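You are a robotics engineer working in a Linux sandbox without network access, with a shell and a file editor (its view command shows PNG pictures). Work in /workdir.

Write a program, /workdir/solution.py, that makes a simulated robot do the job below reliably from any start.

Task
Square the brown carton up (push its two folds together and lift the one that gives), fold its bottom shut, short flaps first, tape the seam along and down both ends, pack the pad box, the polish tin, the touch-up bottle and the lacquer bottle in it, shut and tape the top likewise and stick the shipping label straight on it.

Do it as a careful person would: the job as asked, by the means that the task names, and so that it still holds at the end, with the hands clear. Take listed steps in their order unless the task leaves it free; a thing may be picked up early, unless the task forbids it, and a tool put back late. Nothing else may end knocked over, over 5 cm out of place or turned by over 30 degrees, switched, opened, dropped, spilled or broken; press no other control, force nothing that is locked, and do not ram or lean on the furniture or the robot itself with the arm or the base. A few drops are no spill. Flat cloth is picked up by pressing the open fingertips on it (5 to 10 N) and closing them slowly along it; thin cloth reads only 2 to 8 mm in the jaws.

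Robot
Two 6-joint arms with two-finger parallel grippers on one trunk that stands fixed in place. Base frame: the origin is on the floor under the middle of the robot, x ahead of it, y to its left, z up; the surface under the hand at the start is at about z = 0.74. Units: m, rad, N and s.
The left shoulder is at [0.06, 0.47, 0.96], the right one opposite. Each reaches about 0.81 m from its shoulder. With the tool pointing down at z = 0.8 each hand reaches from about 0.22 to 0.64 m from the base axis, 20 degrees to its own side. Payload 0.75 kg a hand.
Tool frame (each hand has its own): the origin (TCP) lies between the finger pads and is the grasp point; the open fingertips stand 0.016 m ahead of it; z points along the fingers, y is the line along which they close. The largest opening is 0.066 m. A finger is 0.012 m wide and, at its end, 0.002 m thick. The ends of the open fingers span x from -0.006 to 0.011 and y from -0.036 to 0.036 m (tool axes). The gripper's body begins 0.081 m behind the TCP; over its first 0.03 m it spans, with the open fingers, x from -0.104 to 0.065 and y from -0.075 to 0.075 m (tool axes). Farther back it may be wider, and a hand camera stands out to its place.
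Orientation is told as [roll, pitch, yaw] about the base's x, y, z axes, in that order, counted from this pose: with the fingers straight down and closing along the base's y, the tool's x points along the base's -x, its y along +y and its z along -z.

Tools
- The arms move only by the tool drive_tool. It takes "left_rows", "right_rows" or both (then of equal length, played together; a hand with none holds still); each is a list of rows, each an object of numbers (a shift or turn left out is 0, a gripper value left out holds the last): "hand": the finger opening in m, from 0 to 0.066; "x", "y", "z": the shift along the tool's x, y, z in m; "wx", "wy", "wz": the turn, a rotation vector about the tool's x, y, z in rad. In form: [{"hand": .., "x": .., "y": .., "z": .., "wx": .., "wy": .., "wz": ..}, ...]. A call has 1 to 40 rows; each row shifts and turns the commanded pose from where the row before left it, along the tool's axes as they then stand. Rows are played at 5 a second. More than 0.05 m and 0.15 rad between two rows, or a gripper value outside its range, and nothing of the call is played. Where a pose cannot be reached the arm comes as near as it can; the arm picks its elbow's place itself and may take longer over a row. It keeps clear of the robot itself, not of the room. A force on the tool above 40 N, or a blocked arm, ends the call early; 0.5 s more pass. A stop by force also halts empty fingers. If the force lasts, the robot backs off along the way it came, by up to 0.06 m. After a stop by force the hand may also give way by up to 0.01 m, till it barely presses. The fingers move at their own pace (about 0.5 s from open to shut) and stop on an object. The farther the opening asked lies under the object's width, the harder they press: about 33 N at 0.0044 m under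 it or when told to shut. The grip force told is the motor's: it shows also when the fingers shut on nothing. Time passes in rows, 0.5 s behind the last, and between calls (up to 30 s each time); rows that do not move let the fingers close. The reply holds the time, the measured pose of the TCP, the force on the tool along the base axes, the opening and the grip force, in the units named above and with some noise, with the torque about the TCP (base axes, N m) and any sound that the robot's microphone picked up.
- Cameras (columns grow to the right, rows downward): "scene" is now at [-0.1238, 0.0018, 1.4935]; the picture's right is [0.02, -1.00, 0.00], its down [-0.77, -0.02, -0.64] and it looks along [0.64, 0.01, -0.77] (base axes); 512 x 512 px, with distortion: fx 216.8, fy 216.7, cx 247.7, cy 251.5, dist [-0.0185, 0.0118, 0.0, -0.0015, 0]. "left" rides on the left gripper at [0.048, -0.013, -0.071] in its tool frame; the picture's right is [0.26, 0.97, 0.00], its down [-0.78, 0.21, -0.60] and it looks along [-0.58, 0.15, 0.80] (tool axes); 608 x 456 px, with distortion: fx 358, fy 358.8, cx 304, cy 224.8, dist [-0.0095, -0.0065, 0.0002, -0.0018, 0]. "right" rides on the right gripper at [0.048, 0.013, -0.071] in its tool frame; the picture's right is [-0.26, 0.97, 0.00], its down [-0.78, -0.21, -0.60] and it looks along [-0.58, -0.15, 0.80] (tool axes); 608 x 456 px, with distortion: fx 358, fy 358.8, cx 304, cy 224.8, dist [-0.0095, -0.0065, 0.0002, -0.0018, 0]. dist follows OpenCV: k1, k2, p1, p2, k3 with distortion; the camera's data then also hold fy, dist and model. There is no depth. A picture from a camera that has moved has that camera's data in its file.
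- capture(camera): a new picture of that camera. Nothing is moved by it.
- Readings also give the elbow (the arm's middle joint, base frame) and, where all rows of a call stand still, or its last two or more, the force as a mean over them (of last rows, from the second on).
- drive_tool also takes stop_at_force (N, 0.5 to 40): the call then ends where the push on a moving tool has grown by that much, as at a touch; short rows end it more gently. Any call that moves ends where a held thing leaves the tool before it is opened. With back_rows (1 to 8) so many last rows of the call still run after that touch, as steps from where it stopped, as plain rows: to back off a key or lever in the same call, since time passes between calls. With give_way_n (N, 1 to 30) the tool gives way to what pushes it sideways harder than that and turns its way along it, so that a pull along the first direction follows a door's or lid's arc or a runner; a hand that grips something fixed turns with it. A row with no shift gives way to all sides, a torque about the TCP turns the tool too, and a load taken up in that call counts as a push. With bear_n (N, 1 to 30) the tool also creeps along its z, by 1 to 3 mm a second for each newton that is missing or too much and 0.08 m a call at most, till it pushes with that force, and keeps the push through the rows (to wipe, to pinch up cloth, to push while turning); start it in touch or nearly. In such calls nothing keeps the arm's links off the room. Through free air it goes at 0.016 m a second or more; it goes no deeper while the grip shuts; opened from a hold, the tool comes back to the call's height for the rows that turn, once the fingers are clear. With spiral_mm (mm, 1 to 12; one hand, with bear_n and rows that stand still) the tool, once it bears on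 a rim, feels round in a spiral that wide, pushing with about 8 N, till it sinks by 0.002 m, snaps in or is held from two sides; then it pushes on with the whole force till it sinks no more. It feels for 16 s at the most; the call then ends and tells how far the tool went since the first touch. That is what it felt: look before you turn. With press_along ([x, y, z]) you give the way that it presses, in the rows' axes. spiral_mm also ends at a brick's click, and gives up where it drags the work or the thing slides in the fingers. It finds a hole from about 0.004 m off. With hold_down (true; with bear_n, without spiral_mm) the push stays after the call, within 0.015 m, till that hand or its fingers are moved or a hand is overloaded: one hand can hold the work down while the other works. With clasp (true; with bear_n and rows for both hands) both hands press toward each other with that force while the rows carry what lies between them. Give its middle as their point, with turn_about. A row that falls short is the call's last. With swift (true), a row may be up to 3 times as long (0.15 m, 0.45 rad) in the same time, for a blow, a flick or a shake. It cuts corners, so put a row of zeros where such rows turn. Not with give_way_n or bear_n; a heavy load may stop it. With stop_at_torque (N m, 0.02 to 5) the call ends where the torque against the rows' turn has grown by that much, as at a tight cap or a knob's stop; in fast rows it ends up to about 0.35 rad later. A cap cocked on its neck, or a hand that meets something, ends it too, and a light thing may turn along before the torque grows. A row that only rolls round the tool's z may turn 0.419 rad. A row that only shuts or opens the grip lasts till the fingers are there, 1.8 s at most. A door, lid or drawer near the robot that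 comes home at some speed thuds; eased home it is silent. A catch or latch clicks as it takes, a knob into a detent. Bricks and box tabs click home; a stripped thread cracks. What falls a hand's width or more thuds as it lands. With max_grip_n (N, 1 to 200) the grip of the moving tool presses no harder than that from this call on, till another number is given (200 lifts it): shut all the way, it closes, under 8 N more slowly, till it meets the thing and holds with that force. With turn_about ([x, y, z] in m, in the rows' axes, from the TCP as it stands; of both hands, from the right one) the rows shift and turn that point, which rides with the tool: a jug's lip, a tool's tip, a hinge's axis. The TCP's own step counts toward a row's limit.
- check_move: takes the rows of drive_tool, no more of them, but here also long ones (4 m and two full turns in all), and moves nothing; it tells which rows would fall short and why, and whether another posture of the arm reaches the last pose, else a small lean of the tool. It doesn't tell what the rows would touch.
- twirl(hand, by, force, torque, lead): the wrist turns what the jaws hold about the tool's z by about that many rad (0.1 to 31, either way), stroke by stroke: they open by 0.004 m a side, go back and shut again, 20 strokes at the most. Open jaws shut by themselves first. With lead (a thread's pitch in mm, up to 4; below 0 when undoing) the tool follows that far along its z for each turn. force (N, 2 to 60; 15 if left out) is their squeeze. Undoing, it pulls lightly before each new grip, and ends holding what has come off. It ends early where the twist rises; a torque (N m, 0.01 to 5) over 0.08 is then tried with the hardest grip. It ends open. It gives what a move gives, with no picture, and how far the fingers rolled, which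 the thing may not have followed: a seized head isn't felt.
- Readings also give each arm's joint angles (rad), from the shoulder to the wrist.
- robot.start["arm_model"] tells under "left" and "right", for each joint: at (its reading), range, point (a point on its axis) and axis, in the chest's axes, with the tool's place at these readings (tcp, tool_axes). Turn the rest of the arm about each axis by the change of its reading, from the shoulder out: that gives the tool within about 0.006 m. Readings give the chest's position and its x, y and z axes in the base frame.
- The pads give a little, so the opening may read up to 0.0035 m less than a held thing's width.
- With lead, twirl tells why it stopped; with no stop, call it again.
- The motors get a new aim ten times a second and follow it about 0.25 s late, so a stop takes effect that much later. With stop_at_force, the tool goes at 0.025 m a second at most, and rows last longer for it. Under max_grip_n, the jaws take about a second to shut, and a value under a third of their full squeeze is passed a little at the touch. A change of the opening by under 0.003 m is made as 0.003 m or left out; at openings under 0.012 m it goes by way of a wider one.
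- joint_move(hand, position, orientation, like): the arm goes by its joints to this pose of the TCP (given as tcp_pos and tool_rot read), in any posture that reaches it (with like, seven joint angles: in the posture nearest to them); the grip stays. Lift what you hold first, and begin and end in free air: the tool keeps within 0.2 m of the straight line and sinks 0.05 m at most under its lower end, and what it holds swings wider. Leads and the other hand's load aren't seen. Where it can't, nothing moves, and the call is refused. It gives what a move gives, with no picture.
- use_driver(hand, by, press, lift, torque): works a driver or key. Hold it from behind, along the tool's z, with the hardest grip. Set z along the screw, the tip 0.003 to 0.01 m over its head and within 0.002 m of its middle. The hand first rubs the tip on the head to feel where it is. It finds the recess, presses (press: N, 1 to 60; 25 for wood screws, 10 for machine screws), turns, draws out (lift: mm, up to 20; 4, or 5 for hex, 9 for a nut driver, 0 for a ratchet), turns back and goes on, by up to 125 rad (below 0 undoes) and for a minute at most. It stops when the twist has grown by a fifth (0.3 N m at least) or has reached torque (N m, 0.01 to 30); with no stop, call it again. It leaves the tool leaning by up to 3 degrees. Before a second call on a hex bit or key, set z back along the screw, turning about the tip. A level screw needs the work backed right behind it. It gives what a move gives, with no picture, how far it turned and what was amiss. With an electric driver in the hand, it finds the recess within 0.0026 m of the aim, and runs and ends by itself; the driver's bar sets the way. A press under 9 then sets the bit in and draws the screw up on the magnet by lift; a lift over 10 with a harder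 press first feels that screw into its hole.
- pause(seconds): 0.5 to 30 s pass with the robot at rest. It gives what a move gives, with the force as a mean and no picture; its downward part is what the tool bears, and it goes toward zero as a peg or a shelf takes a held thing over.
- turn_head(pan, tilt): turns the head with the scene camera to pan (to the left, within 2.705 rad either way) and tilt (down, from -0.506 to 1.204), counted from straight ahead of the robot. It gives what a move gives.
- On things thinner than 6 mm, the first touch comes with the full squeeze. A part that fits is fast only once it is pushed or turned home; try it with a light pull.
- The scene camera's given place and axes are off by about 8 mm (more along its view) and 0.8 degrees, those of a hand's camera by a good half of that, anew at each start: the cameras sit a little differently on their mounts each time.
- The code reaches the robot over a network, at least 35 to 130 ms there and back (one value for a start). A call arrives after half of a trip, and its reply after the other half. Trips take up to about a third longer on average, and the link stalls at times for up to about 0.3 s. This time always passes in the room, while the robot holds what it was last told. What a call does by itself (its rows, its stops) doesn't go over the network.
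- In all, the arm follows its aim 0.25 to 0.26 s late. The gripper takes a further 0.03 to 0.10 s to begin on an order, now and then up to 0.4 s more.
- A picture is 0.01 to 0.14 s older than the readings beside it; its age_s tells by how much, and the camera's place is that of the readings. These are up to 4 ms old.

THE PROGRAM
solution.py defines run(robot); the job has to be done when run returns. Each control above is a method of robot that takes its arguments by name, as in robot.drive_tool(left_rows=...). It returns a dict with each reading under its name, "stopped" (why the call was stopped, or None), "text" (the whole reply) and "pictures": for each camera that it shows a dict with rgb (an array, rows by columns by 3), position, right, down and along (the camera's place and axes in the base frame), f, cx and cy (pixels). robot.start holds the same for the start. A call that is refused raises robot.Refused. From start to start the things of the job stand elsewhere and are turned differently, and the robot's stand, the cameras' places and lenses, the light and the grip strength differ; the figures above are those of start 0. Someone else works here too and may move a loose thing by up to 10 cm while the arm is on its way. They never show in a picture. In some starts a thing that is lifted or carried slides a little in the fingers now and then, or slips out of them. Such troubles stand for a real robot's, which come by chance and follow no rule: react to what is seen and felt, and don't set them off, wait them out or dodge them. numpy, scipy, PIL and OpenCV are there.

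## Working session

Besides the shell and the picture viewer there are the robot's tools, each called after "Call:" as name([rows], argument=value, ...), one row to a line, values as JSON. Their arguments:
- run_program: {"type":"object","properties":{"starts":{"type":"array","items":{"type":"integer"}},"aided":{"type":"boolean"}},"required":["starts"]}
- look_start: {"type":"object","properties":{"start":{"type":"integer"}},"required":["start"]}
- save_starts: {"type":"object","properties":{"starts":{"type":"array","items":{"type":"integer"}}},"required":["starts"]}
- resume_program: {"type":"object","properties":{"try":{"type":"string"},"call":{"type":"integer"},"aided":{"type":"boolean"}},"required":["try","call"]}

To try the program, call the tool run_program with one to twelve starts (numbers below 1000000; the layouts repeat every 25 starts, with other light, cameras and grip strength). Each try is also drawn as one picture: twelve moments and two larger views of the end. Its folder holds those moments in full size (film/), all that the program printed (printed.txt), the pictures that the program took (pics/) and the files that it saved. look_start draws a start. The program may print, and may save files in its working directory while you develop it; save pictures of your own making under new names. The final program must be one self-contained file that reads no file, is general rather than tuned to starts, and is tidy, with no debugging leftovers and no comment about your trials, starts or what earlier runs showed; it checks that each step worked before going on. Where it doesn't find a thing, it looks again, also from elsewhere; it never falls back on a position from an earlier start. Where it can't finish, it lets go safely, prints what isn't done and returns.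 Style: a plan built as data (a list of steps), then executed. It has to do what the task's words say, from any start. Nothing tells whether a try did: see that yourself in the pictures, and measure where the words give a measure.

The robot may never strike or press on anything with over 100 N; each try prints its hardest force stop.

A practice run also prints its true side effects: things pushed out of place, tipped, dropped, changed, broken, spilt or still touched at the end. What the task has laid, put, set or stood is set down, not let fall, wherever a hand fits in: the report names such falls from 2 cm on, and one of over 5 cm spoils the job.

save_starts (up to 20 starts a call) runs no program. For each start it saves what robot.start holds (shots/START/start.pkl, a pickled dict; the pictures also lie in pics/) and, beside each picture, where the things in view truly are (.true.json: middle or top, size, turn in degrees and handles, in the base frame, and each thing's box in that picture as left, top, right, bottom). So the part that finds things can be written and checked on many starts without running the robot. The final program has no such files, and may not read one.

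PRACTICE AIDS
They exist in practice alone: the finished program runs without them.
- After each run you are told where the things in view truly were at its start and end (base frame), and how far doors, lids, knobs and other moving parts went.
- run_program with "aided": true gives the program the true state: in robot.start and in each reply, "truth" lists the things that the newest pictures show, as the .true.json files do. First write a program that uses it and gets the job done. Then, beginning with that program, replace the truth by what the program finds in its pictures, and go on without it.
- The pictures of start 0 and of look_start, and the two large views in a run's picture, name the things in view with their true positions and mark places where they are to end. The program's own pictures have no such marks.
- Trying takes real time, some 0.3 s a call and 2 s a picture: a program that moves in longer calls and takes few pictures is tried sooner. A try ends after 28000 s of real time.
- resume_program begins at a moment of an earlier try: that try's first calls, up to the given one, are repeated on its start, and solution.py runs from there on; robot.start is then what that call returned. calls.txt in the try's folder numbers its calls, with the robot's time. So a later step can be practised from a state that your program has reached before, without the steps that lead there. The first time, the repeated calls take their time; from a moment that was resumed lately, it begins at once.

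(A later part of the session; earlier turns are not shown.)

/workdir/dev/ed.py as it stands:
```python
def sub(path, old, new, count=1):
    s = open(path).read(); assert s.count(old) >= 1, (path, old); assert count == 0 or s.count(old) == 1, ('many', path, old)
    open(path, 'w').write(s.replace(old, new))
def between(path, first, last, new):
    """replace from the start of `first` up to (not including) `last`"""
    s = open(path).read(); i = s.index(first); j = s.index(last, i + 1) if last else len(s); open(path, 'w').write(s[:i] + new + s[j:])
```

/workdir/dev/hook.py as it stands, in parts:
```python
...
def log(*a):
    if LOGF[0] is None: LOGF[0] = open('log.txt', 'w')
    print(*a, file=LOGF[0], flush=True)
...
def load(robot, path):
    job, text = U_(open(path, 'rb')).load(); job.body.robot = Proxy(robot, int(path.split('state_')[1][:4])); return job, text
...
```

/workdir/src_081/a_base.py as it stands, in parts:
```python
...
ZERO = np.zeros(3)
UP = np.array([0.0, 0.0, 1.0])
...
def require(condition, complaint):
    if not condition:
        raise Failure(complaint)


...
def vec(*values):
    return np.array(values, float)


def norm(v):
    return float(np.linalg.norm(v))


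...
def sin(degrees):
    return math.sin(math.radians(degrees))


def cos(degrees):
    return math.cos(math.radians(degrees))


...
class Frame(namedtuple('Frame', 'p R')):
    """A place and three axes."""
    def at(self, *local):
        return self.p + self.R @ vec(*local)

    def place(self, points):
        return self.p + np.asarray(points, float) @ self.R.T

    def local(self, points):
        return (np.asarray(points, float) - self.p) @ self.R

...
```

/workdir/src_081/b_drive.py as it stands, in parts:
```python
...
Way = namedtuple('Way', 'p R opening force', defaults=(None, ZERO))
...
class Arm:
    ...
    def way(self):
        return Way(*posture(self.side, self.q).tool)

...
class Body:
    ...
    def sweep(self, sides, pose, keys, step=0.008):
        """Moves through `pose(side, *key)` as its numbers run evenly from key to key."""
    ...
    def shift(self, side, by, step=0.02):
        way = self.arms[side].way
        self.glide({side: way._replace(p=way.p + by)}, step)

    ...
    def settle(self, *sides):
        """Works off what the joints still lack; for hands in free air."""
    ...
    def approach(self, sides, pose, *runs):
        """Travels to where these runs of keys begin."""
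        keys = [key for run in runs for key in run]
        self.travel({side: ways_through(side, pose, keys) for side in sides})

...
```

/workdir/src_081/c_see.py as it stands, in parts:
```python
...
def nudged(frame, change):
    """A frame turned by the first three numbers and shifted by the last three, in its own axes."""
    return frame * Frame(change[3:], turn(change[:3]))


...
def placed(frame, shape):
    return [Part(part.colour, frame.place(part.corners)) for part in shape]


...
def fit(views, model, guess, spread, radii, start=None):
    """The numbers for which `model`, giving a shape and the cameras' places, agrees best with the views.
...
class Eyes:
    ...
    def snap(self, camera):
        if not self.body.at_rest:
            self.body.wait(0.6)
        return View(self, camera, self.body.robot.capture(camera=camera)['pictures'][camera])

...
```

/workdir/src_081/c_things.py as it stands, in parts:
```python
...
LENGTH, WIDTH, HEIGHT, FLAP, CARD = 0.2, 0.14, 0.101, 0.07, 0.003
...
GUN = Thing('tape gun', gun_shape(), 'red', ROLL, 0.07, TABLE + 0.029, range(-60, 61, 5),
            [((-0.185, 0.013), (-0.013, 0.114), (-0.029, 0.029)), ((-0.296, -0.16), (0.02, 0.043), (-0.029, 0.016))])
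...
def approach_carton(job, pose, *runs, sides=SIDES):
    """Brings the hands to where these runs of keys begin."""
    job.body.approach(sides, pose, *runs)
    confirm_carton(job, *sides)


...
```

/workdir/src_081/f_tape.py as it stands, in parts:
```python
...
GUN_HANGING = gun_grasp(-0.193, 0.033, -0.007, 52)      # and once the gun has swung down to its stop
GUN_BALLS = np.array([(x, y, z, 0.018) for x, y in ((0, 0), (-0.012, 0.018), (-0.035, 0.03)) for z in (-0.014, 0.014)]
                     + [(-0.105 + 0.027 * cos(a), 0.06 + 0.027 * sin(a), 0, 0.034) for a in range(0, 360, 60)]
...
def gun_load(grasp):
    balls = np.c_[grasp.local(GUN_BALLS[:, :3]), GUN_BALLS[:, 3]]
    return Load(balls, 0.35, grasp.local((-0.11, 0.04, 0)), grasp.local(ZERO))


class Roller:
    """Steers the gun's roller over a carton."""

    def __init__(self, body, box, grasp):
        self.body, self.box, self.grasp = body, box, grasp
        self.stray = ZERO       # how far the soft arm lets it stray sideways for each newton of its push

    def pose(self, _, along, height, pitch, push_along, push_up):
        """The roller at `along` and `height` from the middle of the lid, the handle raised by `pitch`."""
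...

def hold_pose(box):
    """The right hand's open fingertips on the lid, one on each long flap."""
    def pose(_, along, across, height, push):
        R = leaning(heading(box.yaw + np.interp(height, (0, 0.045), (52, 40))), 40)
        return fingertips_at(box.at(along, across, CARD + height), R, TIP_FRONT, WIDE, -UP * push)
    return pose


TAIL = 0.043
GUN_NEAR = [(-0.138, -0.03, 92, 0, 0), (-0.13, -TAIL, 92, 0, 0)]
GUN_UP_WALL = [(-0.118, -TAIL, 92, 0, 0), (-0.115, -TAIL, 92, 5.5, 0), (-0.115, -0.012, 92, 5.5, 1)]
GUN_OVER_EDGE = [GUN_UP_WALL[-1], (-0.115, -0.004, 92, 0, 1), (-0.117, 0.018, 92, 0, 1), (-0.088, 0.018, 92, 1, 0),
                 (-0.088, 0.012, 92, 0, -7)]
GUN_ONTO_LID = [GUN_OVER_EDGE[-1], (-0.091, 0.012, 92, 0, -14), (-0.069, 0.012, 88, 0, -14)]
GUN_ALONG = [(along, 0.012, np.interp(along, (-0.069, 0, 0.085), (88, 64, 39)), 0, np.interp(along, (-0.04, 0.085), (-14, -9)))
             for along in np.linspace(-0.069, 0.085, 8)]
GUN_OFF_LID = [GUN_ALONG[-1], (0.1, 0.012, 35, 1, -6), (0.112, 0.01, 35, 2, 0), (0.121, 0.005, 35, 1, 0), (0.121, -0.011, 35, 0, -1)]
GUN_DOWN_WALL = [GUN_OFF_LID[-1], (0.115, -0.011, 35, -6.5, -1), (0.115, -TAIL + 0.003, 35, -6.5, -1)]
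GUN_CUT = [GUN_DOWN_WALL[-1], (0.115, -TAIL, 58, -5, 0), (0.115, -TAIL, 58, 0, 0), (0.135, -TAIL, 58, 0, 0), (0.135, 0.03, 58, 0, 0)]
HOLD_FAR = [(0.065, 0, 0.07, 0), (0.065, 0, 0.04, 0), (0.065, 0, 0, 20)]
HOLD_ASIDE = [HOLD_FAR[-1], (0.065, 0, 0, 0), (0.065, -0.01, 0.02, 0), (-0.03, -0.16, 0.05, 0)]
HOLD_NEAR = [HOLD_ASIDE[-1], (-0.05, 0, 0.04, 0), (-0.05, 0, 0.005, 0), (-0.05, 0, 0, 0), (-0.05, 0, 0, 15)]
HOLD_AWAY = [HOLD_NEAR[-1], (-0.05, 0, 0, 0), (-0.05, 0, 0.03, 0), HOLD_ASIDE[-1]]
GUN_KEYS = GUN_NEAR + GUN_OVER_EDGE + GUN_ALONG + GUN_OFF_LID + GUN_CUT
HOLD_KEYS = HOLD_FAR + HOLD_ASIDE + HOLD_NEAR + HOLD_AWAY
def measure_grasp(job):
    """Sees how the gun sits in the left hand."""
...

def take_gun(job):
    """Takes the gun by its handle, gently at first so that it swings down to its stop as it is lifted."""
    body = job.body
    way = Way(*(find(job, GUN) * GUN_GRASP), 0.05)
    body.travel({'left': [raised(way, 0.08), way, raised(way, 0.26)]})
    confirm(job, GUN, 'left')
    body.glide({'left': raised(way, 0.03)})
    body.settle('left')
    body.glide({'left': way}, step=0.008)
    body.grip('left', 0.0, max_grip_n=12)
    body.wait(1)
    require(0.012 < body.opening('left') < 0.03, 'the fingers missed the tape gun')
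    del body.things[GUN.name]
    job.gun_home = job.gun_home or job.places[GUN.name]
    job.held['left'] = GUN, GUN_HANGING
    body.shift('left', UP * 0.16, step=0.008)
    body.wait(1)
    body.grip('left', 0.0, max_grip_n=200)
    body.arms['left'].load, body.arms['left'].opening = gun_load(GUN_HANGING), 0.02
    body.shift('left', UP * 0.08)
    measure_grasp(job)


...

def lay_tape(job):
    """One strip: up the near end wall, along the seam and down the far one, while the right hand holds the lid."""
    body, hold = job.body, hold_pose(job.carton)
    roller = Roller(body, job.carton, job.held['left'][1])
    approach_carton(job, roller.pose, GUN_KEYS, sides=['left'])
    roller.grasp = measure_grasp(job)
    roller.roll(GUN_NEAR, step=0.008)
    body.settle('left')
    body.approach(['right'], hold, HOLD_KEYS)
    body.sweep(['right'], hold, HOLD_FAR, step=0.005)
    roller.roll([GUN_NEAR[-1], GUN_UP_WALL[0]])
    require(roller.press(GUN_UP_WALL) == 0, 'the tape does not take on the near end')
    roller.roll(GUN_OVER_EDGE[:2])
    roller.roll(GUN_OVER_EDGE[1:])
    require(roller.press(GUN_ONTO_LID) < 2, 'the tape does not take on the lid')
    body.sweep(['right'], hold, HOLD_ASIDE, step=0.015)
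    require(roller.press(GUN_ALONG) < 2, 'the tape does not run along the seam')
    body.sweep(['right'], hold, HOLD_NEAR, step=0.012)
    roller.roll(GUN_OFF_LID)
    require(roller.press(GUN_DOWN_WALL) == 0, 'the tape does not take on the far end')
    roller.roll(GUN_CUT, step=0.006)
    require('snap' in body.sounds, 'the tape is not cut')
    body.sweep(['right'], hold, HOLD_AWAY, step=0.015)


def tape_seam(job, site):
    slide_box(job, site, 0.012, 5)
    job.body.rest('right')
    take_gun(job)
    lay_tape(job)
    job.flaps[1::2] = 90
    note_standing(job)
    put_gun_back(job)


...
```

```bash
cd /workdir && cat dev/hook.py dev/sum.sh dev/sim.py; cat mk.sh
```

```text
# ======== dev only
import pickle, glob, time, traceback, sys, io
np.set_printoptions(suppress=True, linewidth=200, precision=3)
LOGF = [None]; JOB = [None]; LASTFIT = [None]; WATCH = []
def log(*a):
    if LOGF[0] is None: LOGF[0] = open('log.txt', 'w')
    print(*a, file=LOGF[0], flush=True)
def short(n): return n.replace('brown carton', 'c').replace(' ', '_')
def caller(k=2, n=2):
    f, o = sys._getframe(k), []
    while f and len(o) < n:
        if f.f_code.co_name not in ('g', 'call', 'play', 'follow', 'order', 'snap', '<listcomp>', '<genexpr>'): o.append(f.f_code.co_name)
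        f = f.f_back
    return '<'.join(o)
class Proxy:
    def __init__(s, robot, n=0):
        s._r = robot; s.start = robot.start; s.Refused = robot.Refused; s.n = n; s.T = {}; s.ncap = 0; s.last = robot.start; s.seen = {}; s.note(robot.start, '')
    def note(s, r, name):
        if not r.get('truth'): return
        s.T = {short(x['name']): x for x in r['truth']}
        for k, x in s.T.items():
            if 'centre' in x and 'yaw' in x:
                o = s.seen.get(k); held = JOB[0] and any(short(t.name) in k for t, _ in JOB[0].held.values())
                if o and not held and not o[2] and (norm(vec(*o[0]['centre']) - x['centre']) > .004 or abs(o[0].get('tilt', 0) - x.get('tilt', 0)) > 8) and (k != 'c' or 'sweep' not in caller(3, 1)):
                    log('   MOVED #%d-%d' % (o[1], s.n), k, o[0]['centre'], o[0]['yaw'], '->', x['centre'], x['yaw'], 'tilt', x.get('tilt'), caller(3, 3))
                s.seen[k] = x, s.n, held
    def __getattr__(s, name):
        if name.startswith('_'): raise AttributeError(name)
        f = getattr(s._r, name)
        def call(**k):
            r = f(**k); s.n += 1; s.note(r, name)
            if name == 'capture':
                c = k['camera']; pickle.dump(dict(cam=c, tag=caller(2, 2), n=s.n, pic=r['pictures'][c], rep={a: v for a, v in s.last.items() if a not in ('pictures', 'text', 'truth')}, truth=r.get('truth')), open('cap%03d.pkl' % s.ncap, 'wb')); s.ncap += 1
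            else:
                s.last = r
                for l in r['text'].split('\n'):
                    if l and not l.startswith(('left_', 'right_', 'time:', 'chest ', 'head pan', 'left joints allow', 'right joints allow', 'stops so far', 'truth')): log('   > #%d' % s.n, l[:200], '|', caller(2, 2))
            return r
        return call
def mm(v): return '(%s)' % ' '.join('%d' % round(x * 1000) for x in v)
def carton_truth():
    t = JOB[0].body.robot.T; o = sorted('%s=%d' % (''.join(w[0] for w in n.replace('back', 'k').split('_')[1:3]), x['now']) for n, x in t.items() if 'now' in x and (abs(x['now']) > 1.5 or 'wall' in n) and 'back_wall' not in n and 'right_wall' not in n)
    if 'c_left_wall' in t and 'c_right_wall' in t and t['c_left_wall']['now'] > 45: o.append('mid' + mm((vec(*t['c_left_wall']['centre']) + t['c_right_wall']['centre']) / 2))
    if 'c' in t: o.append('c%s y%d t%d' % (mm(t['c']['centre']), t['c']['yaw'], t['c']['tilt']))
    return ' '.join(o)
def thing_truth(name):
    x = next((x for k, x in JOB[0].body.robot.T.items() if k.endswith(short(name))), None)
    if not x: return None
    if 'gun' in name: return level(*x['centre'], x['yaw']) * level(.1415, -.0505, 0, 0), x['tilt']
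    return level(*x['centre'][:2], x['foot_top_z'][0], x['yaw'] + 90 * ('label' in name)), x['tilt']
def stamp(): r = JOB[0].body.robot; return '#%d c%d' % (r.n, r.ncap)
def _wrap(name):
    f = getattr(Body, name)
    def g(self, *a, **k):
        try: return f(self, *a, **k)
        finally:
            if JOB[0] is not None and not (name == 'wait' and (a or [k.get('seconds')])[0] < 1):
                for c in WATCH: self.robot.capture(camera=c)
                log('  ', stamp(), caller(2, 1), ','.join('%.3g' % v for v in a[2][-1]) if name == 'sweep' else 'wait', carton_truth(), '| miss', *[mm(self.miss(s)) for s in SIDES], 'op', mm([self.opening(s) for s in SIDES]), roller_truth())
    setattr(Body, name, g)
_wrap('sweep'); _wrap('wait')
_fit = fit
def fit(views, model, guess, *a, **k):
    r = _fit(views, model, guess, *a, **k); who = caller(2, 1)
    LASTFIT[0] = r
    if who != 'measure' and JOB[0]: log('   fit', stamp(), who, 'sup %.2f seen %d' % (r.support, r.seen), r.values[:9])
    return r
_measure = measure
def measure(thing, views, guess, *a, **k):
    r = _measure(thing, views, guess, *a, **k); t = thing_truth(thing.name); f = LASTFIT[0]
    log('   meas', stamp(), caller(2, 2), thing.name, 'sup %.2f seen %d' % (f.support, f.seen), r and '%s y%d' % (mm(r.p), r.yaw), t and ('err %s y%.1f' % (mm(r.p - t[0].p), 0 if is_round(thing) else wrap(r.yaw - t[0].yaw, 180)) if r else 'guess off %s' % mm(guess.p - t[0].p)), t and 'tilt %d' % t[1])
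    return r
_hunt = hunt
def hunt(job, thing, views, **k):
    r = _hunt(job, thing, views, **k); t = thing_truth(thing.name)
    log('   hunt', stamp(), thing.name, *['%s y%d' % (mm(f.p[:2]), f.yaw) for f in r[:3]], '| true', t and '%s y%d' % (mm(t[0].p), t[0].yaw)); return r
_look = look_at_carton
def look_at_carton(job, *a):
    r = None
    try: r = _look(job, *a); return r
    finally: log('   LOOK', stamp(), mm(job.carton.p), 'y%.1f' % job.carton.yaw, None if r is None else np.round(r).astype(int), '| true', carton_truth())
_carry = carry
def carry(job, good, side, hold, goal):
    log('   carry', good.name, side, 'lean %d' % np.degrees(np.arccos(-hold.R[2, 2])), mm(job.places[good.name].p), '->', mm(goal.p)); _carry(job, good, side, hold, goal)
_let_go = let_go
def let_go(job):
    log('   LET GO', stamp(), 't=%d' % job.body.reply['time']); _let_go(job)
_print = print
class P_(pickle.Pickler):
    def persistent_id(s, o):
        if isinstance(o, Thing): return next(k for k, v in globals().items() if v is o)
        if (isinstance(o, type) or callable(o)) and getattr(o, '__name__', None) in globals() and globals()[o.__name__] is o: return o.__name__
class U_(pickle.Unpickler):
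    def persistent_load(s, n): return globals()[n]
def save(job, text):
    r = job.body.robot; job.body.robot = None; rep = job.body.reply; job.body.reply = {k: v for k, v in rep.items() if k != 'pictures'}
    with open('state_%04d_%d.pkl' % (r.n, round(rep['left_tcp_pos'][0] * 1e4) * 100000 + round(abs(rep['right_tcp_pos'][1]) * 1e4)), 'wb') as f: P_(f).dump((job, text))
    job.body.robot = r; job.body.reply = rep
def load(robot, path):
    job, text = U_(open(path, 'rb')).load(); job.body.robot = Proxy(robot, int(path.split('state_')[1][:4])); return job, text
def logged(f, kind):
    def action(job):
        try: r = f(job)
        except Failure as x:
            log('   FAIL', stamp(), str(x)[:110], '@', '>'.join(x.name for x in traceback.extract_tb(sys.exc_info()[2])[1:] if x.name not in ('g', 'require', 'call', 'order', 'play', 'follow'))); raise
        if kind and not r: log('   FAIL check', stamp())
        return r
    return action
def carry_on(job, steps):
    for step in steps:
        save(job, step.text); log('##', step.text, stamp(), 't=%d' % job.body.reply['time'])
        if not carry_out(job, step._replace(action=logged(step.action, 0), check=logged(step.check, 1), tries=min(step.tries, TRIES))):
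            print('Not done:', step.text); return False
        if step.text == UNTIL: break
    save(job, 'end'); log('## end', stamp(), 't=%d' % job.body.reply['time']); return True
def start_number():
    import os, re
    m = re.search(r'start(\d+)', os.getcwd()); return m and int(m.group(1))
def begin(robot):
    if RESUME is None: job, text = Job(Proxy(robot)), PLAN[0].text
    else:
        r = RESUME
        if isinstance(r, dict):
            st = start_number()
            if st is None:
                pic = next(iter(robot.start['pictures'].values()))
                def same(st):
                    run, call = r[st]; L = open('/workdir/runs/%03d_start%d/log.txt' % (run, st)).read(); c = int(L.split('#%d c' % call)[-1].split()[0])
                    d = pickle.load(open('/workdir/runs/%03d_start%d/cap%03d.pkl' % (run, st, c - 1), 'rb')); return norm(vec(*d['pic']['position']) - pic['position']) + abs(d['pic']['f'] - pic['f'])
                st = min(r, key=same)
            r = r[st][0], st, r[st][1]
        job, text = load(robot, glob.glob('/workdir/runs/%03d_start%d/state_%04d_*.pkl' % r)[0]); log('resumed', r)
        for k, v in dict(attempt=0, sure=set(job.places), gun_home=None, pinch=None, stands=job.carton is not None and job.carton.p[2] > .8).items():
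            if not hasattr(job, k): setattr(job, k, v)
        if text == 'draw the carton to the middle': text = 'square the carton up'
    JOB[0] = job; return job, text
def run(robot):
    job, text = begin(robot); texts = [s.text for s in PLAN]
    if carry_on(job, PLAN[texts.index(FROM or text):]): print('done')
RESUME = None; FROM = None; UNTIL = None; TRIES = 9
def stepwise(n_rows, cams=()):
    """split sweeps of the named callers into short pieces, with logs"""
    play = Body.play
    def g(self, tracks, **k):
        L = max(map(len, tracks.values()))
        if not any(w in caller(2, 3) for w in SPLIT): return play(self, tracks, **k)
        for i in range(0, L, n_rows):
            play(self, {s: t[i:i + n_rows] for s, t in tracks.items()}, **k)
            for c in cams: self.robot.capture(camera=c)
            log('     .', stamp(), i, EXTRA[0]())
    Body.play = g
SPLIT = []; EXTRA = [lambda: carton_truth() + ' | ' + ' '.join(mm(JOB[0].body.miss(s)) for s in SIDES)]
def true_box():
    t = JOB[0].body.robot.seen; T = JOB[0].body.robot.T; job = JOB[0]
    if job.carton and 'c_left_wall' in T and 'c_right_wall' in T:
        a, b = vec(*T['c_left_wall']['centre']), vec(*T['c_right_wall']['centre']); yaw = job.carton.yaw + wrap(azimuth_of(a - b) - job.carton.yaw, 180)
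        job.true_box = level(*((a + b) / 2)[:2], job.carton.p[2], yaw)
    return getattr(job, 'true_box', None)
def roller_truth():
    job = JOB[0]; t = job.body.robot.T.get('red_tape_gun'); box = true_box()
    if not t or not box or 'left' not in job.held or job.held['left'][0] is not GUN or 'handles' not in t: return ''
    mine = job.body.tool('left') * job.held['left'][1].inverse
    def res(v):
        g = nudged(mine, v); return np.r_[(g.at(-.1415, .0505, 0) - t['centre']) / .0005, (g.at(-.2345, .0335, 0) - t['handles'][0]) / .0005, (np.degrees(np.arccos(g.R[2, 2])) - t['tilt']) / .5, v[:3] / .05]
    g = nudged(mine, least_squares(res, np.zeros(6)).x); L = box.inverse * g
    return 'ROLLER %s pitch %d roll %d yaw %d | mine %s' % (mm(L.p - UP * CARD), np.degrees(np.arctan2(-L.R[2, 0], -L.R[0, 0])), np.degrees(np.arcsin(L.R[2, 2])), np.degrees(np.arcsin(L.R[0, 2])), mm(job.carton.local(mine.p) - UP * CARD))
LAGS = []
_order = Body.order
def order(self, *a, **k):
    _order(self, *a, **k); reply = self.reply
    for s, a in self.arms.items():
        if a.aim_known:
            aim = joints_near(s, a.aim, a.as_read(a.q))
            if aim is not None: LAGS.append(dict(n=self.robot.n, side=s, who=caller(2, 2), aim=aim, read=a.read_joints(reply), q=a.as_read(a.q), slack=a.slack.copy(), trim=a.trim.copy(), force=a.force, mass=a.load.mass, w=weight_torques(posture(s, a.q))))
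Body.order = order
_save = save
def save(job, text): _save(job, text); pickle.dump(LAGS, open('lags.pkl', 'wb'))
#!/bin/sh
# failures and moves of a run, by start
for d in /workdir/runs/$1_start*; do echo "== ${d##*/}: $(tail -1 $d/printed.txt | cut -c1-150) $(grep '^##' $d/log.txt | tail -1)"; awk '/^##/{s=$0} /FAIL|MOVED/{if(s){print s;s=""}; print}' $d/log.txt | cut -c1-${2:-200}; done
# offline logic test: fake kinematic robot, vision replaced by the truth; reports failures and least gaps per step
import glob,sys,pickle,time,traceback
for f in sorted(glob.glob('/workdir/src/*.py')): exec(compile(open(f).read(),f,'exec'))
exec(open('/workdir/dev/lay.py').read().split("if __name__")[0])
s_=open('/workdir/dev/off.py').read(); exec(s_[s_.index('class Fake'):])
np.set_printoptions(suppress=True,linewidth=200,precision=3)
LEAF=pickle.load(open('/workdir/dev/leaf.pkl','rb'))
def simulate(n):
    o=lay(n); F=Fake(startof(n)); job=Job(F); b=job.body; out=[]
    T={g.name:level(*o[g.name]['centre'][:2],TABLE,o[g.name]['yaw']) for g in GOODS}
    x=o.get('red tape gun',dict(centre=[.474,.363,.769],yaw=9)); T[GUN.name]=level(*x['centre'],x['yaw'])*level(.1415,-.0505,0,0)
    x=o['shipping label']; T['label']=level(*x['centre'],x['yaw']+90)
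    yaw=o['brown carton inside']['yaw']+90; p=vec(*o['brown carton back wall']['centre'])+heading(yaw+90)*.14; T['carton']=level(p[0],p[1],TABLE,yaw)
    G=globals(); G.update(ORIG)
    class V: frame=None
    Eyes.snap=lambda s,c:V(); Eyes.calibrate=lambda s,v,sh,f:(f,.9)
    G['hunt']=lambda job,th,v,**k:[T[th.name]]; G['shows_tape']=lambda *a:True
    G['measure']=lambda th,v,g,*a:T[th.name] if norm(T[th.name].p-g.p)<.03 else g
    def lac(job,shape_for,gs,sp): watch(job,job.carton.place(corners_of(shape_for(*gs[0])).mean(0))); return vec(*gs[0])
    G['look_at_carton']=lac
    G['fit']=lambda v,m,g,*a:Fit(vec(*g),.9,100,0)
    def sg(job,side,frame,h,**k): T[job.held[side][0].name]=frame; ORIG['set_good'](job,side,frame,h,**k); F.held[side]=0
    G['set_good']=sg
    def pg(job,good,side,hold): F.held[side]=good.spans[0][1][1]*2; ORIG['pick_good'](job,good,side,hold)
    G['pick_good']=pg
    def ca(job,good,side,hold,goal): info.append('%s:%s%d'%(good.name[:3],side[0],np.degrees(np.arccos(-hold.R[2,2])))); ORIG['carry'](job,good,side,hold,goal)
    G['carry']=ca
    def tg(job): F.held['left']=.02; ORIG['take_gun'](job); F.held['left']=0
    G['take_gun']=tg
    def pp(job,l): r=ORIG['plan_pinch'](job,l); info.append('pinch%d/%d'%r); return r
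    G['plan_pinch']=pp
    class S(list):
        def __contains__(s,x): return True
    b.sounds=S(); worst={}; info=[]
    leaf=block(level(*LEAF[n][0],LEAF[n][1])*Frame(ZERO,turn_about((0,1,0),27)),(0,.01),(-.21,.21),(0,.297)) if n not in (5,6,13) else block(Frame(vec(.7,0,.74),turn_about((0,1,0),27)),(0,.01),(-.3,.3),(0,.297))
    play=Body.play
    def spy(tracks,**k):
        L=max(map(len,tracks.values())); fn=sys._getframe(2).f_code.co_name
        for i in range(0,L,2):
            balls={s:b.arms[s].balls(*((tracks[s][min(i,len(tracks[s])-1)][:2]) if s in tracks else ())) for s in SIDES}
            names=['deck','foot','foot','post','leaf']+[k for k,bs in b.things.items() if k not in('carton','backdrop','unknown') for _ in bs]; blocks=FIXTURES[1:]+[leaf]+[x for k,bs in b.things.items() if k not in('carton','backdrop','unknown') for x in bs]
            for s in tracks:
                for nm,g in list(zip(names,gaps_to_blocks(balls[s],blocks)))+[('arm',gap_between(*balls.values()))]:
                    if nm=='foot' or (nm=='label' and b.arms[s].load.balls.size==4) or (nm in (x.name for x in GOODS) and fn in('pick_good','set_good','carry')) or (nm==GUN.name and fn in('take_gun','put_gun_back','glide')) or (nm=='label' and fn=='peel_label'): continue
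                    key=(cur[0],s[0],nm[:6])
                    if VERB and g<LIM: print(key,fn,i,L,round(g*1e3),posture(s,tracks[s][min(i,len(tracks[s])-1)][0]).tool.p)
                    if g<worst.get(key,LIM): worst[key]=g
        play(b,tracks,**k)
    b.play=spy; cur=['']; t0=time.time()
    for i,st in enumerate(PLAN):
        cur[0]='%d%s'%(i,getattr(st.action,'func',st.action).__name__[:10])
        try: st.action(job); require(st.check(job),'check')
        except Failure as f:
            out.append('FAIL %s: %s @%s'%(cur[0],f,'>'.join('%s:%d'%(x.name,x.lineno) for x in traceback.extract_tb(sys.exc_info()[2])[1:-1]))); break
    return '%2d t=%d cpu=%d %s %s | %s'%(n,F.t,time.time()-t0,' '.join(info),' '.join(out),' '.join('%s/%s/%s=%d'%(*k,v*1e3) for k,v in worst.items()))
LIM=.004; import os; VERB=os.environ.get('VERB')
ORIG={k:globals()[k] for k in('set_good','pick_good','carry','take_gun','plan_pinch')}
if __name__=='__main__':
    from multiprocessing import Pool
    with Pool(2,maxtasksperchild=1) as p:
        for r in p.imap(simulate,[int(a) for a in sys.argv[1:]] or range(25)): print(r,flush=True)
#!/bin/sh
cd /workdir
if [ "$1" = final ]; then cat src/*.py > solution.py; else cat src/*.py dev/hook.py dev/exp.py > solution.py; fi
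python -m py_compile solution.py && echo built
```

```bash
cd /workdir && cat dev/rips.py; grep -h -A60 "## tape the top" runs/081_start9/log.txt | cut -c1-210 | head -75
```

```text
import re,sys,glob
for f in sorted(g for r in sys.argv[1:] for g in glob.glob('runs/%s_start*/log.txt'%r)):
    out=[];n=0;on=False
    for l in open(f):
        if l.startswith('##'): on='tape the' in l
        if not on: continue
        if 'heard:' in l: n+=l.count('rip'); sn='snap' in l
        m=re.search(r' roll (\S+) .*ROLLER \((.*?)\)',l)
        if m:
            k=list(map(float,m.group(1).split(','))); t=m.group(2).split()
            if k[0]==-0.13:
                if out: print(f[5:16],' '.join(out),'=',tot)
                out=[];tot=0;n=0
            tot+=n
            if k[0]>-0.118: out.append(('%s'%t[0] if int(t[2])>8 and abs(int(t[0]))<110 else 'z%s'%t[2])+'*'*n)
            n=0
    if out: print(f[5:16],' '.join(out),'=',tot)
## tape the top #668 c189 t=1360
   meas #675 c191 inspect<locate tape gun sup 0.88 seen 418 (546 239 769) y1 err (-2 3 0) y-0.0 tilt 0
   meas #678 c192 confirm<take_gun tape gun sup 0.97 seen 171 (546 241 769) y2 err (-2 4 0) y0.3 tilt 0
   #683 c192 take_gun wait fb=90 ft=52 kb=90 kt=52 lb=89 lt=89 lw=87 rt=90 c(396 -52 792) y-137 t90 | miss (0 2 -2) (0 1 -1) op (22 66) 
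   #685 c192 take_gun wait fb=90 ft=52 kb=90 kt=52 lb=89 lt=89 lw=87 rt=90 c(396 -52 792) y-137 t90 | miss (-2 2 -5) (0 1 -1) op (22 66) ROLLER (283 61 -43) pitch 130 roll 49 yaw 29 | mine (280 62 -50)
   fit #690 c194 measure_grasp sup 0.74 seen 141 [ 0.003 -0.026 -0.001  0.001 -0.    -0.002]
   fit #693 c195 confirm_carton sup 0.88 seen 41 [-0.004  0.002 -1.572]
   fit #695 c197 measure_grasp sup 0.66 seen 160 [ 0.003 -0.026 -0.021 -0.002  0.002  0.004]
   #696 c197 roll -0.13,-0.043,92,0,0 fb=90 ft=52 kb=90 kt=52 lb=89 lt=89 lw=87 rt=90 mid(346 -1 792) c(396 -52 792) y-137 t90 | miss (1 -1 0) (0 1 -1) op (22 66) ROLLER (-129 -4 -41) pitch 91 roll 0 yaw 0 | mi
   #699 c197 lay_tape 0.065,0,0,20 fb=90 ft=90 kb=90 kt=90 lb=89 lt=90 lw=87 rt=90 mid(347 -1 792) c(398 -52 792) y-136 t90 | miss (1 2 2) (-4 0 0) op (22 65) ROLLER (-128 1 -39) pitch 91 roll -1 yaw 0 | mine (
   #700 c197 roll -0.118,-0.043,92,0,0 fb=90 ft=90 kb=90 kt=90 lb=89 lt=90 lw=87 rt=90 mid(347 -1 792) c(398 -52 792) y-136 t90 | miss (-1 1 0) (-4 0 0) op (22 65) ROLLER (-121 2 -42) pitch 90 roll -1 yaw 0 | m
   > #701 heard: rip | sweep<roll
   #701 c197 roll -0.115,-0.043,92,5.5,0 fb=90 ft=90 kb=90 kt=90 lb=89 lt=90 lw=87 rt=90 mid(348 -1 792) c(399 -51 792) y-136 t90 | miss (2 4 0) (-4 0 0) op (22 65) ROLLER (-116 1 -43) pitch 90 roll 0 yaw 0 | m
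   > #702 heard: rip | sweep<roll
   #702 c197 roll -0.115,-0.012,92,5.5,1 fb=90 ft=90 kb=90 kt=90 lb=89 lt=90 lw=87 rt=90 mid(348 -1 792) c(399 -51 793) y-136 t90 | miss (5 4 -1) (-3 1 0) op (22 65) ROLLER (-115 -1 -13) pitch 89 roll 0 yaw 0 |
   #703 c197 roll -0.115,-0.004,92,0,1 fb=90 ft=90 kb=90 kt=90 lb=89 lt=90 lw=87 rt=90 mid(348 -1 792) c(399 -51 792) y-136 t90 | miss (0 1 1) (-3 1 0) op (22 65) ROLLER (-118 1 -2) pitch 90 roll -1 yaw 0 | min
   #704 c197 roll -0.088,0.012,92,0,-7 fb=90 ft=90 kb=90 kt=90 lb=89 lt=90 lw=87 rt=90 mid(348 -1 792) c(399 -51 792) y-136 t90 | miss (3 3 -1) (-3 1 0) op (22 65) ROLLER (-88 1 12) pitch 90 roll 0 yaw 0 | mine
   > #705 heard: rip | sweep<roll
   #705 c197 roll -0.091,0.012,92,0,-14 fb=90 ft=90 kb=90 kt=90 lb=89 lt=90 lw=87 rt=90 mid(348 -1 792) c(399 -51 792) y-136 t90 | miss (4 5 -3) (-3 0 0) op (22 65) ROLLER (-91 2 11) pitch 92 roll 0 yaw 0 | min
   #706 c197 roll -0.069,0.012,88,0,-14 fb=90 ft=90 kb=90 kt=90 lb=89 lt=90 lw=87 rt=90 mid(348 -1 792) c(399 -51 792) y-136 t90 | miss (-7 1 -2) (-3 0 0) op (22 65) ROLLER (-83 7 11) pitch 87 roll 0 yaw 0 | mi
   > #707 heard: rip | sweep<roll
   #707 c197 roll -0.069,0.012,88,0,-16.8 fb=90 ft=90 kb=90 kt=90 lb=89 lt=90 lw=87 rt=90 mid(348 -1 792) c(399 -51 792) y-136 t90 | miss (-9 1 -2) (-3 0 0) op (22 65) ROLLER (-65 0 12) pitch 87 roll 0 yaw 0 | 
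   #708 c197 lay_tape -0.03,-0.16,0.05,0 fb=90 ft=90 kb=90 kt=90 lb=89 lt=90 lw=87 rt=90 mid(348 -1 792) c(399 -51 792) y-136 t90 | miss (-9 2 -2) (2 1 0) op (22 66) ROLLER (-67 0 11) pitch 87 roll 0 yaw 0 | mi
   > #709 heard: rip, rip | sweep<roll
   #709 c197 roll -0.047,0.012,80.3,0,-14 fb=90 ft=90 kb=90 kt=90 lb=89 lt=90 lw=87 rt=90 mid(348 -1 792) c(399 -51 792) y-136 t90 | miss (-7 2 -2) (1 0 0) op (22 66) ROLLER (-42 4 11) pitch 80 roll 0 yaw -1 | 
   > #710 heard: rip | sweep<roll
   #710 c197 roll -0.025,0.012,72.7,0,-13.4 fb=90 ft=90 kb=90 kt=90 lb=89 lt=90 lw=87 rt=90 mid(348 -1 792) c(399 -51 792) y-136 t90 | miss (-5 4 -1) (1 0 0) op (22 66) ROLLER (-20 0 11) pitch 72 roll 0 yaw 0 |
   > #711 heard: rip | sweep<roll
   #711 c197 roll -0.003,0.012,65,0,-12.5 fb=90 ft=90 kb=90 kt=90 lb=89 lt=90 lw=87 rt=90 mid(348 -1 792) c(399 -51 792) y-136 t90 | miss (-6 4 -1) (1 0 1) op (22 66) ROLLER (-3 1 11) pitch 65 roll 0 yaw 0 | mi
   > #712 heard: rip | sweep<roll
   #712 c197 roll 0.019,0.012,58.4,0,-11.6 fb=90 ft=90 kb=90 kt=90 lb=89 lt=90 lw=87 rt=90 mid(348 -1 792) c(399 -51 792) y-136 t90 | miss (-8 0 -4) (1 0 1) op (22 66) ROLLER (6 1 11) pitch 56 roll 0 yaw 0 | mi
   > #713 heard: rip, rip | sweep<roll
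   #713 c197 roll 0.041,0.012,51.9,0,-10.8 fb=90 ft=90 kb=90 kt=90 lb=89 lt=90 lw=87 rt=90 mid(348 -1 792) c(399 -51 792) y-136 t90 | miss (-5 2 -4) (0 0 2) op (22 66) ROLLER (39 -1 11) pitch 49 roll 0 yaw -1 |
   > #714 heard: rip | sweep<roll
   #714 c197 roll 0.063,0.012,45.5,0,-9.88 fb=90 ft=90 kb=90 kt=90 lb=89 lt=90 lw=87 rt=90 mid(348 -1 792) c(399 -51 792) y-136 t90 | miss (-4 1 -4) (0 0 2) op (22 66) ROLLER (58 -2 10) pitch 43 roll 0 yaw 0 | 
   > #715 heard: rip | sweep<roll
   #715 c197 roll 0.085,0.012,39,0,-9 fb=90 ft=90 kb=90 kt=90 lb=89 lt=90 lw=87 rt=90 mid(348 -1 792) c(399 -51 792) y-136 t90 | miss (-5 0 -5) (1 0 2) op (22 66) ROLLER (75 0 11) pitch 36 roll 0 yaw -1 | mine 
   #716 c197 lay_tape -0.05,0,0,15 fb=90 ft=90 kb=90 kt=90 lb=89 lt=90 lw=87 rt=90 mid(348 -1 792) c(399 -51 792) y-136 t90 | miss (-5 0 -5) (4 0 0) op (22 66) ROLLER (76 0 11) pitch 36 roll 0 yaw -1 | mine (83
   > #717 heard: rip | sweep<roll
   #717 c197 roll 0.121,-0.011,35,0,-1 fb=90 ft=90 kb=90 kt=90 lb=89 lt=90 lw=87 rt=90 mid(348 -1 792) c(399 -51 792) y-136 t90 | miss (-2 4 -2) (4 0 0) op (22 66) ROLLER (122 0 -13) pitch 34 roll 0 yaw -1 | mi
   > #718 heard: rip | sweep<roll
   #718 c197 roll 0.115,-0.011,35,-6.5,-1 fb=90 ft=90 kb=90 kt=90 lb=89 lt=90 lw=87 rt=90 mid(348 -1 792) c(399 -51 792) y-136 t90 | miss (-7 -1 -7) (4 0 0) op (23 66) ROLLER (115 6 -26) pitch 37 roll 1 yaw 0 |
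   > #719 heard: rip | sweep<roll
   #719 c197 roll 0.115,-0.04,35,-6.5,-1 fb=90 ft=90 kb=90 kt=90 lb=89 lt=90 lw=87 rt=90 mid(348 -1 792) c(399 -51 792) y-136 t90 | miss (-8 -2 -1) (4 0 0) op (23 66) ROLLER (115 -3 -46) pitch 38 roll 1 yaw 0 |
   > #720 heard: snap, rip, snap | sweep<roll
   #720 c197 roll 0.135,0.03,58,0,0 fb=90 ft=90 kb=90 kt=90 lb=89 lt=90 lw=87 rt=90 mid(348 -1 792) c(399 -51 792) y-136 t90 | miss (-2 3 -4) (4 0 0) op (23 66) ROLLER (152 3 19) pitch 63 roll 0 yaw 0 | mine (1
   #721 c197 lay_tape -0.03,-0.16,0.05,0 fb=90 ft=90 kb=90 kt=90 lb=89 lt=90 lw=87 rt=90 mid(348 -1 792) c(399 -51 792) y-136 t90 | miss (-2 3 -2) (3 -2 -1) op (23 66) ROLLER (152 3 21) pitch 63 roll 0 yaw 0 | 
   fit #732 c200 attempt sup 0.82 seen 610 [ 0.002 -0.001  0.34  92.465 87.215 84.205 83.79  86.036]
   LOOK #732 c200 (347 1 842) y44.0 [92 87 84 84 86] | true ft=90 kt=90 lt=90 lw=87 rt=90 mid(348 -1 792) c(399 -51 792) y-136 t90
## stick the label on #736 c202 t=1509
   fit #741 c205 confirm_carton sup 0.76 seen 554 [-0.     0.001  0.144]
   #743 c205 slide_box 0.37,-0.115,0.842,90,0.03,0.05 fb=90 ft=90 kb=90 kt=90 lt=90 lw=87 rt=90 mid(352 -122 792) c(422 -135 792) y-102 t90 | miss (-1 -2 6) (2 -1 0) op (57 57) 
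   fit #748 c208 attempt sup 0.84 seen 546 [-0.001  0.002  0.041 91.709 84.31  85.776 80.067 85.961]
   LOOK #748 c208 (352 -120 842) y78.0 [92 84 86 80 86] | true ft=90 kt=90 lb=89 lt=90 lw=87 rt=90 mid(352 -122 792) c(422 -135 792) y-102 t90
   fit #753 c211 confirm_carton sup 0.70 seen 528 [-0.001  0.001  0.428]
   #754 c211 slide_box 0.37,-0.115,0.842,90,0.03,0.05 fb=90 ft=90 kb=90 kt=90 lt=90 lw=87 rt=90 mid(365 -120 792) c(437 -121 792) y-94 t90 | miss (-1 -3 5) (2 0 1) op (57 57) 
   fit #759 c214 attempt sup 0.88 seen 571 [-0.002  0.001  1.122 92.231 84.503 85.009 78.058 85.244]
   LOOK #759 c214 (365 -117 842) y87.1 [92 85 85 78 85] | true ft=90 kt=90 lb=89 lt=90 lw=87 rb=89 rt=90 mid(365 -120 792) c(437 -121 792) y-94 t90
   meas #766 c216 inspect<locate label sup 0.97 seen 180 (574 144 815) y0 err (-2 4 1) y0.5 tilt 0
   #771 c216 peel_label -0.03,0,25,0.03 ft=90 kt=90 lt=90 lw=87 rb=89 rt=90 mid(365 -120 792) c(437 -121 792) y-94 t90 | miss (0 0 -1) (3 2 5) op (30 66) 
   #772 c216 peel_label 0,0,25,0.03 ft=90 kt=90 lt=90 lw=87 rb=89 rt=90 mid(365 -120 792) c(437 -121 792) y-94 t90 | miss (0 -1 0) (3 2 5) op (30 66) 
```

```bash
cd /workdir && for d in runs/081_start*; do echo -n "${d##*_}: "; awk '/^##/{s=$4} /snap/{sub(/.*heard: /,""); sub(/\|.*/,""); printf "%s[%s] ", s, $0}' $d/log.txt; echo; done
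cat > dev/rollerr.py <<'EOF'
import re,sys,glob,numpy as np,collections
D=collections.defaultdict(list)
for f in sorted(g for r in sys.argv[1:] for g in glob.glob('runs/%s_start*/log.txt'%r)):
    for l in open(f):
        m=re.search(r' roll (\S+) .*ROLLER \((.*?)\).*mine \((.*?)\)',l)
        if m:
            k=list(map(float,m.group(1).split(','))); t=np.array(m.group(2).split(),float); mi=np.array(m.group(3).split(),float)
            D[(k[0],k[1],k[3]!=0,k[4]<-2)].append(np.r_[mi-(k[0]*1e3,0,k[1]*1e3), t-(k[0]*1e3,0,k[1]*1e3)])
np.set_printoptions(suppress=True,linewidth=200,precision=0)
for k,v in D.items():
    v=np.array(v); print(k[:2],len(v),'mine',v[:,:3].mean(0),v[:,:3].min(0),v[:,:3].max(0),'true',v[:,3:].mean(0),v[:,3:].min(0),v[:,3:].max(0))
EOF
python dev/rollerr.py 081
```

```text
start0: bottom[rip, snap ] top[rip, snap ] 
start10: 
start11: bottom[snap ] top[snap, rip, snap, rip, snap ] 
start13: bottom[snap ] top[snap ] 
start16: bottom[snap ] top[rip, snap ] 
start17: bottom[snap ] top[snap, rip, snap ] 
start21: bottom[snap ] bottom[snap ] bottom[snap ] top[snap, rip, snap, rip, snap ] 
start22: bottom[snap ] top[snap, rip, snap, rip, snap ] 
start3: bottom[snap ] bottom[snap ] top[snap ] top[snap ] top[snap ] 
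start5: bottom[snap ] 
start8: bottom[rip, snap ] top[snap ] top[snap ] top[snap ] 
start9: bottom[snap ] top[snap, rip, snap ] 
(-0.13, -0.043) 28 mine [ 2.  0. -3.] [ 0. -3. -7.] [5. 4. 3.] true [ 0.  1. -1.] [-3. -8. -7.] [ 4. 10.  7.]
(-0.118, -0.043) 28 mine [-2. -0.  0.] [-4. -3. -3.] [1. 3. 4.] true [-5.  2.  2.] [-10.  -6.  -4.] [ 0. 13.  6.]
(-0.115, -0.043) 39 mine [ 9. -1.  1.] [ 2. -5. -2.] [23.  1.  4.] true [-0.  2.  1.] [-2. -7. -4.] [ 4. 15.  5.]
(-0.115, -0.012) 42 mine [14.  0.  2.] [ 5. -2. -2.] [23.  4. 12.] true [0. 3. 1.] [-2. -8. -4.] [ 5. 14. 11.]
(-0.115, -0.004) 27 mine [ 3. -1.  3.] [ 0. -4. -5.] [7. 3. 8.] true [-4.  2.  3.] [-9. -8. -5.] [ 1. 13.  9.]
(-0.088, 0.012) 27 mine [ 2.  1. -0.] [ 0. -1. -3.] [5. 5. 3.] true [-3.  4. -0.] [-11.  -5.  -1.] [ 3. 14.  1.]
(-0.091, 0.012) 57 mine [-6.  4. -6.] [-19.  -1. -24.] [ 0. 17.  0.] true [-7.  8. -5.] [-27.  -3. -24.] [ 3. 27.  0.]
(-0.069, 0.012) 42 mine [-12.   9.  -8.] [-33.  -1. -27.] [ 2. 30. -1.] true [-16.  16.  -7.] [-49.   0. -28.] [12. 40.  1.]
(-0.047, 0.012) 26 mine [ 4.  1. -7.] [  1.  -1. -28.] [17. 12.  0.] true [-13.   5.  -6.] [-83.   0. -30.] [10. 18.  0.]
(-0.025, 0.012) 26 mine [ 3.  0. -7.] [ -1.  -2. -29.] [ 8.  7. -1.] true [-20.   5.  -6.] [-94.  -3. -30.] [ 7. 14.  0.]
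(-0.003, 0.012) 26 mine [ 4.  1. -7.] [ -2.  -1. -31.] [12.  7. -1.] true [-24.   6.  -6.] [-117.    0.  -32.] [11. 20.  0.]
(0.019, 0.012) 30 mine [-1.  0. -7.] [-10.  -3. -28.] [ 6.  8. -2.] true [-33.   5.  -5.] [-138.   -2.  -30.] [ 1. 21.  0.]
(0.041, 0.012) 26 mine [ 2.  0. -9.] [ -2.  -4. -29.] [ 7.  7. -2.] true [-39.   5.  -6.] [-160.   -3.  -31.] [ 1. 24.  0.]
(0.063, 0.012) 26 mine [ 0.  0. -8.] [-15.  -3. -31.] [ 7.  7. -3.] true [-44.   6.  -5.] [-185.   -2.  -32.] [ 3. 26.  0.]
(0.085, 0.012) 26 mine [-1.  0. -8.] [-13.  -2. -32.] [ 3.  8. -3.] true [-50.   6.  -3.] [-211.   -2.  -32.] [-1. 25.  6.]
(0.121, -0.011) 20 mine [ 5. -1.  0.] [ 1. -6. -3.] [11.  4.  5.] true [2. 2. 2.] [-3. -3. -2.] [10. 12.  7.]
(0.115, -0.011) 20 mine [-6.  2. -1.] [-12.  -2.  -6.] [-1.  7.  4.] true [ 1.  4. -9.] [ -1.  -1. -19.] [ 6. 12.  2.]
(0.115, -0.04) 20 mine [-7.  0.  4.] [-12.  -2.   1.] [-4.  2.  8.] true [ 1.  2. -6.] [  0.  -3. -15.] [ 6. 10.  2.]
(0.135, 0.03) 20 mine [1. 1. 0.] [-3. -3. -6.] [8. 5. 5.] true [13.  2. -5.] [  9.  -5. -16.] [19. 12.  2.]
```

```bash
cd /workdir && cat > /tmp/e1.py <<'EOF'
exec(open('dev/ed.py').read())
f='src/f_tape.py'
between(f,'class Roller:','def hold_pose(box):','''def measure_grasp(job, heed=1):
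    """Sees how the gun sits in the left hand, and takes over the turns and shifts that it is to `heed`.

    Returns whether the gun was seen.
    """
    body, (_, grasp) = job.body, job.held['left']
    view, tool = job.eyes.snap('left'), body.tool('left')
    result = fit([view], lambda change: (placed(tool * nudged(grasp, change).inverse, GUN.shape), [view.frame]),
                 np.zeros(6), (0.02, 0.1, 0.02, 0.006, 0.0015, 0.006), (0.02, 0.012, 0.006, 0.003, 0.002))
    if result.support > 0.4:
        grasp = nudged(grasp, result.values * heed)
        job.held['left'], body.arms['left'].load = (GUN, grasp), gun_load(grasp)
    return result.support > 0.4


class Roller:
    """Steers the gun's roller over the carton."""

    def __init__(self, job, key):
        self.job, self.body, self.box = job, job.body, job.carton
        self.key = vec(*key)    # where it was last sent
        self.stray = ZERO       # how far the soft arm lets it stray sideways for each newton of its push
        self.aside = 0.0        # how far beside the seam it is steered

    def pose(self, _, along, height, pitch, push_along, push_up):
        """The roller at `along` and `height` from the middle of the lid, the handle raised by `pitch`."""
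        seam = self.box.R[:, 0]
        x, y = -seam * cos(pitch) - UP * sin(pitch), -seam * sin(pitch) + UP * cos(pitch)
        force = seam * push_along + UP * push_up
        gun = Frame(self.box.at(along, self.aside, CARD + height) - self.stray * norm(force), np.c_[x, y, np.cross(x, y)])
        return Way(*(gun * self.job.held['left'][1]), force=force)

    def roll(self, keys, step=0.005):
        """Goes on through these keys; returns where along the seam it has got to."""
        arm = self.body.arms['left']
        self.body.sweep(['left'], self.pose, [self.key, *keys], step)
        self.key, place, push = vec(*keys[-1]), self.body.tool('left').place(arm.load.point), norm(arm.force)
        off = place - Frame(*arm.way[:2]).place(arm.load.point)
        self.stray = np.clip(off - arm.force * (off @ arm.force) / push ** 2, -0.012, 0.012) / push if push > 3 else ZERO
        along, _, height = self.box.local(place)
        require(height > CARD + self.key[1] - 0.013, 'the roller has slipped off the lid')
        return along

    def press(self, keys):
        """Rolls from key to key.

        Where no tape is heard to come off, it looks whether the gun has swung in the fingers, and goes over that stretch
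        again, harder and to either side.
        """
        for last in keys:
            first = self.key
            self.roll([last])
            for aside, gain in ((self.aside, 1.15), (-0.007, 1.15), (0.006, 1.3)):
                if 'rip' not in self.body.sounds:
                    measure_grasp(self.job, GUN_SWING)
                    self.aside, harder = aside, vec(1, 1, 1, gain, gain)
                    self.roll([last * harder])
                    self.roll([first * harder, last * harder])
            self.aside *= 'rip' in self.body.sounds
            self.key = vec(*last)
            self.body.sounds.clear()


''')
sub(f,'''GUN_BALLS = np.array(''','''GUN_SWING = vec(0, 1, 0, 1, 0, 1)                       # the turns and shifts that the fingers leave it
GUN_BALLS = np.array(''')
between(f,'TAIL = 0.043','HOLD_FAR =','''TAIL = 0.043
GUN_NEAR = [(-0.138, -0.03, 92, 0, 0), (-0.13, -TAIL, 92, 0, 0)]
GUN_TO_WALL = [(-0.118, -TAIL, 92, 0, 0)]
GUN_UP_WALL = [(-0.115, -TAIL, 92, 5.5, 0), (-0.115, -0.012, 92, 5.5, 1)]
GUN_OFF_WALL = [(-0.115, -0.004, 92, 0, 1)]
GUN_ONTO_LID = [(-0.117, 0.018, 92, 0, 1), (-0.076, 0.018, 92, 1, 0), (-0.076, 0.012, 92, 0, -7), (-0.076, 0.012, 92, 0, -14)]
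GUN_TO_EDGE = [(along, 0.012, 92, 0, -14) for along in (-0.081, -0.088, -0.089, -0.091)]
GUN_ALONG = [(along, 0.012, np.interp(along, (-0.069, 0, 0.085), (88, 64, 39)), 0, np.interp(along, (-0.04, 0.085), (-14, -9)))
             for along in np.linspace(-0.066, 0.085, 7)]
GUN_OFF_LID = [(0.1, 0.012, 35, 1, -6), (0.112, 0.01, 35, 2, 0), (0.121, 0.005, 35, 1, 0), (0.121, -0.011, 35, 0, -1)]
GUN_DOWN_WALL = [(0.115, -0.011, 35, -6.5, -1), (0.115, -TAIL + 0.003, 35, -6.5, -1)]
GUN_CUT = [(0.115, -TAIL, 58, -5, 0), (0.115, -TAIL, 58, 0, 0), (0.135, -TAIL, 58, 0, 0), (0.135, 0.03, 58, 0, 0)]
''')
between(f,'GUN_KEYS =','def take_gun','''GUN_KEYS = GUN_NEAR + GUN_UP_WALL + GUN_ONTO_LID + GUN_ALONG + GUN_OFF_LID + GUN_CUT
HOLD_KEYS = HOLD_FAR + HOLD_ASIDE + HOLD_NEAR + HOLD_AWAY


''')
sub(f,'''    body.shift('left', UP * 0.08)
    measure_grasp(job)
''','''    body.shift('left', UP * 0.08)
    require(measure_grasp(job), 'the tape gun has not come along')
''')
between(f,'def lay_tape','def tape_seam','''def lay_tape(job):
    """One strip: up the near end wall, along the seam and down the far one, while the right hand holds the lid."""
    body, hold, roller = job.body, hold_pose(job.carton), Roller(job, GUN_NEAR[0])
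    approach_carton(job, roller.pose, GUN_KEYS, sides=['left'])
    require(measure_grasp(job), 'the tape gun has slipped')
    roller.roll(GUN_NEAR, step=0.008)
    body.settle('left')
    body.approach(['right'], hold, HOLD_KEYS)
    body.sweep(['right'], hold, HOLD_FAR, step=0.005)
    roller.roll(GUN_TO_WALL)
    body.sounds.clear()
    roller.press(GUN_UP_WALL)
    roller.roll(GUN_OFF_WALL)
    roller.roll(GUN_ONTO_LID)
    measure_grasp(job, GUN_SWING)
    for key in GUN_TO_EDGE:
        if roller.roll([key]) < -0.085:
            break
    roller.press(GUN_ALONG[:1])
    body.sweep(['right'], hold, HOLD_ASIDE, step=0.015)
    roller.press(GUN_ALONG[1:])
    body.sweep(['right'], hold, HOLD_NEAR, step=0.012)
    roller.roll(GUN_OFF_LID)
    roller.press(GUN_DOWN_WALL)
    roller.roll(GUN_CUT, step=0.006)
    body.sweep(['right'], hold, HOLD_AWAY, step=0.015)


''')
EOF
python /tmp/e1.py; cat dev/ed.py; grep -n "sounds" src/*.py
```

```text
def sub(path, old, new, count=1):
    s = open(path).read(); assert s.count(old) >= 1, (path, old); assert count == 0 or s.count(old) == 1, ('many', path, old)
    open(path, 'w').write(s.replace(old, new))
def between(path, first, last, new):
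    """replace from the start of `first` up to (not including) `last`"""
    s = open(path).read(); i = s.index(first); j = s.index(last, i + 1) if last else len(s); open(path, 'w').write(s[:i] + new + s[j:])
src/b_drive.py:106:        self.sounds = []
src/b_drive.py:132:                    self.sounds += [sound.strip() for sound in line[6:].split(',')]
src/f_tape.py:73:                if 'rip' not in self.body.sounds:
src/f_tape.py:78:            self.aside *= 'rip' in self.body.sounds
src/f_tape.py:80:            self.body.sounds.clear()
src/f_tape.py:160:    body.sounds.clear()
```

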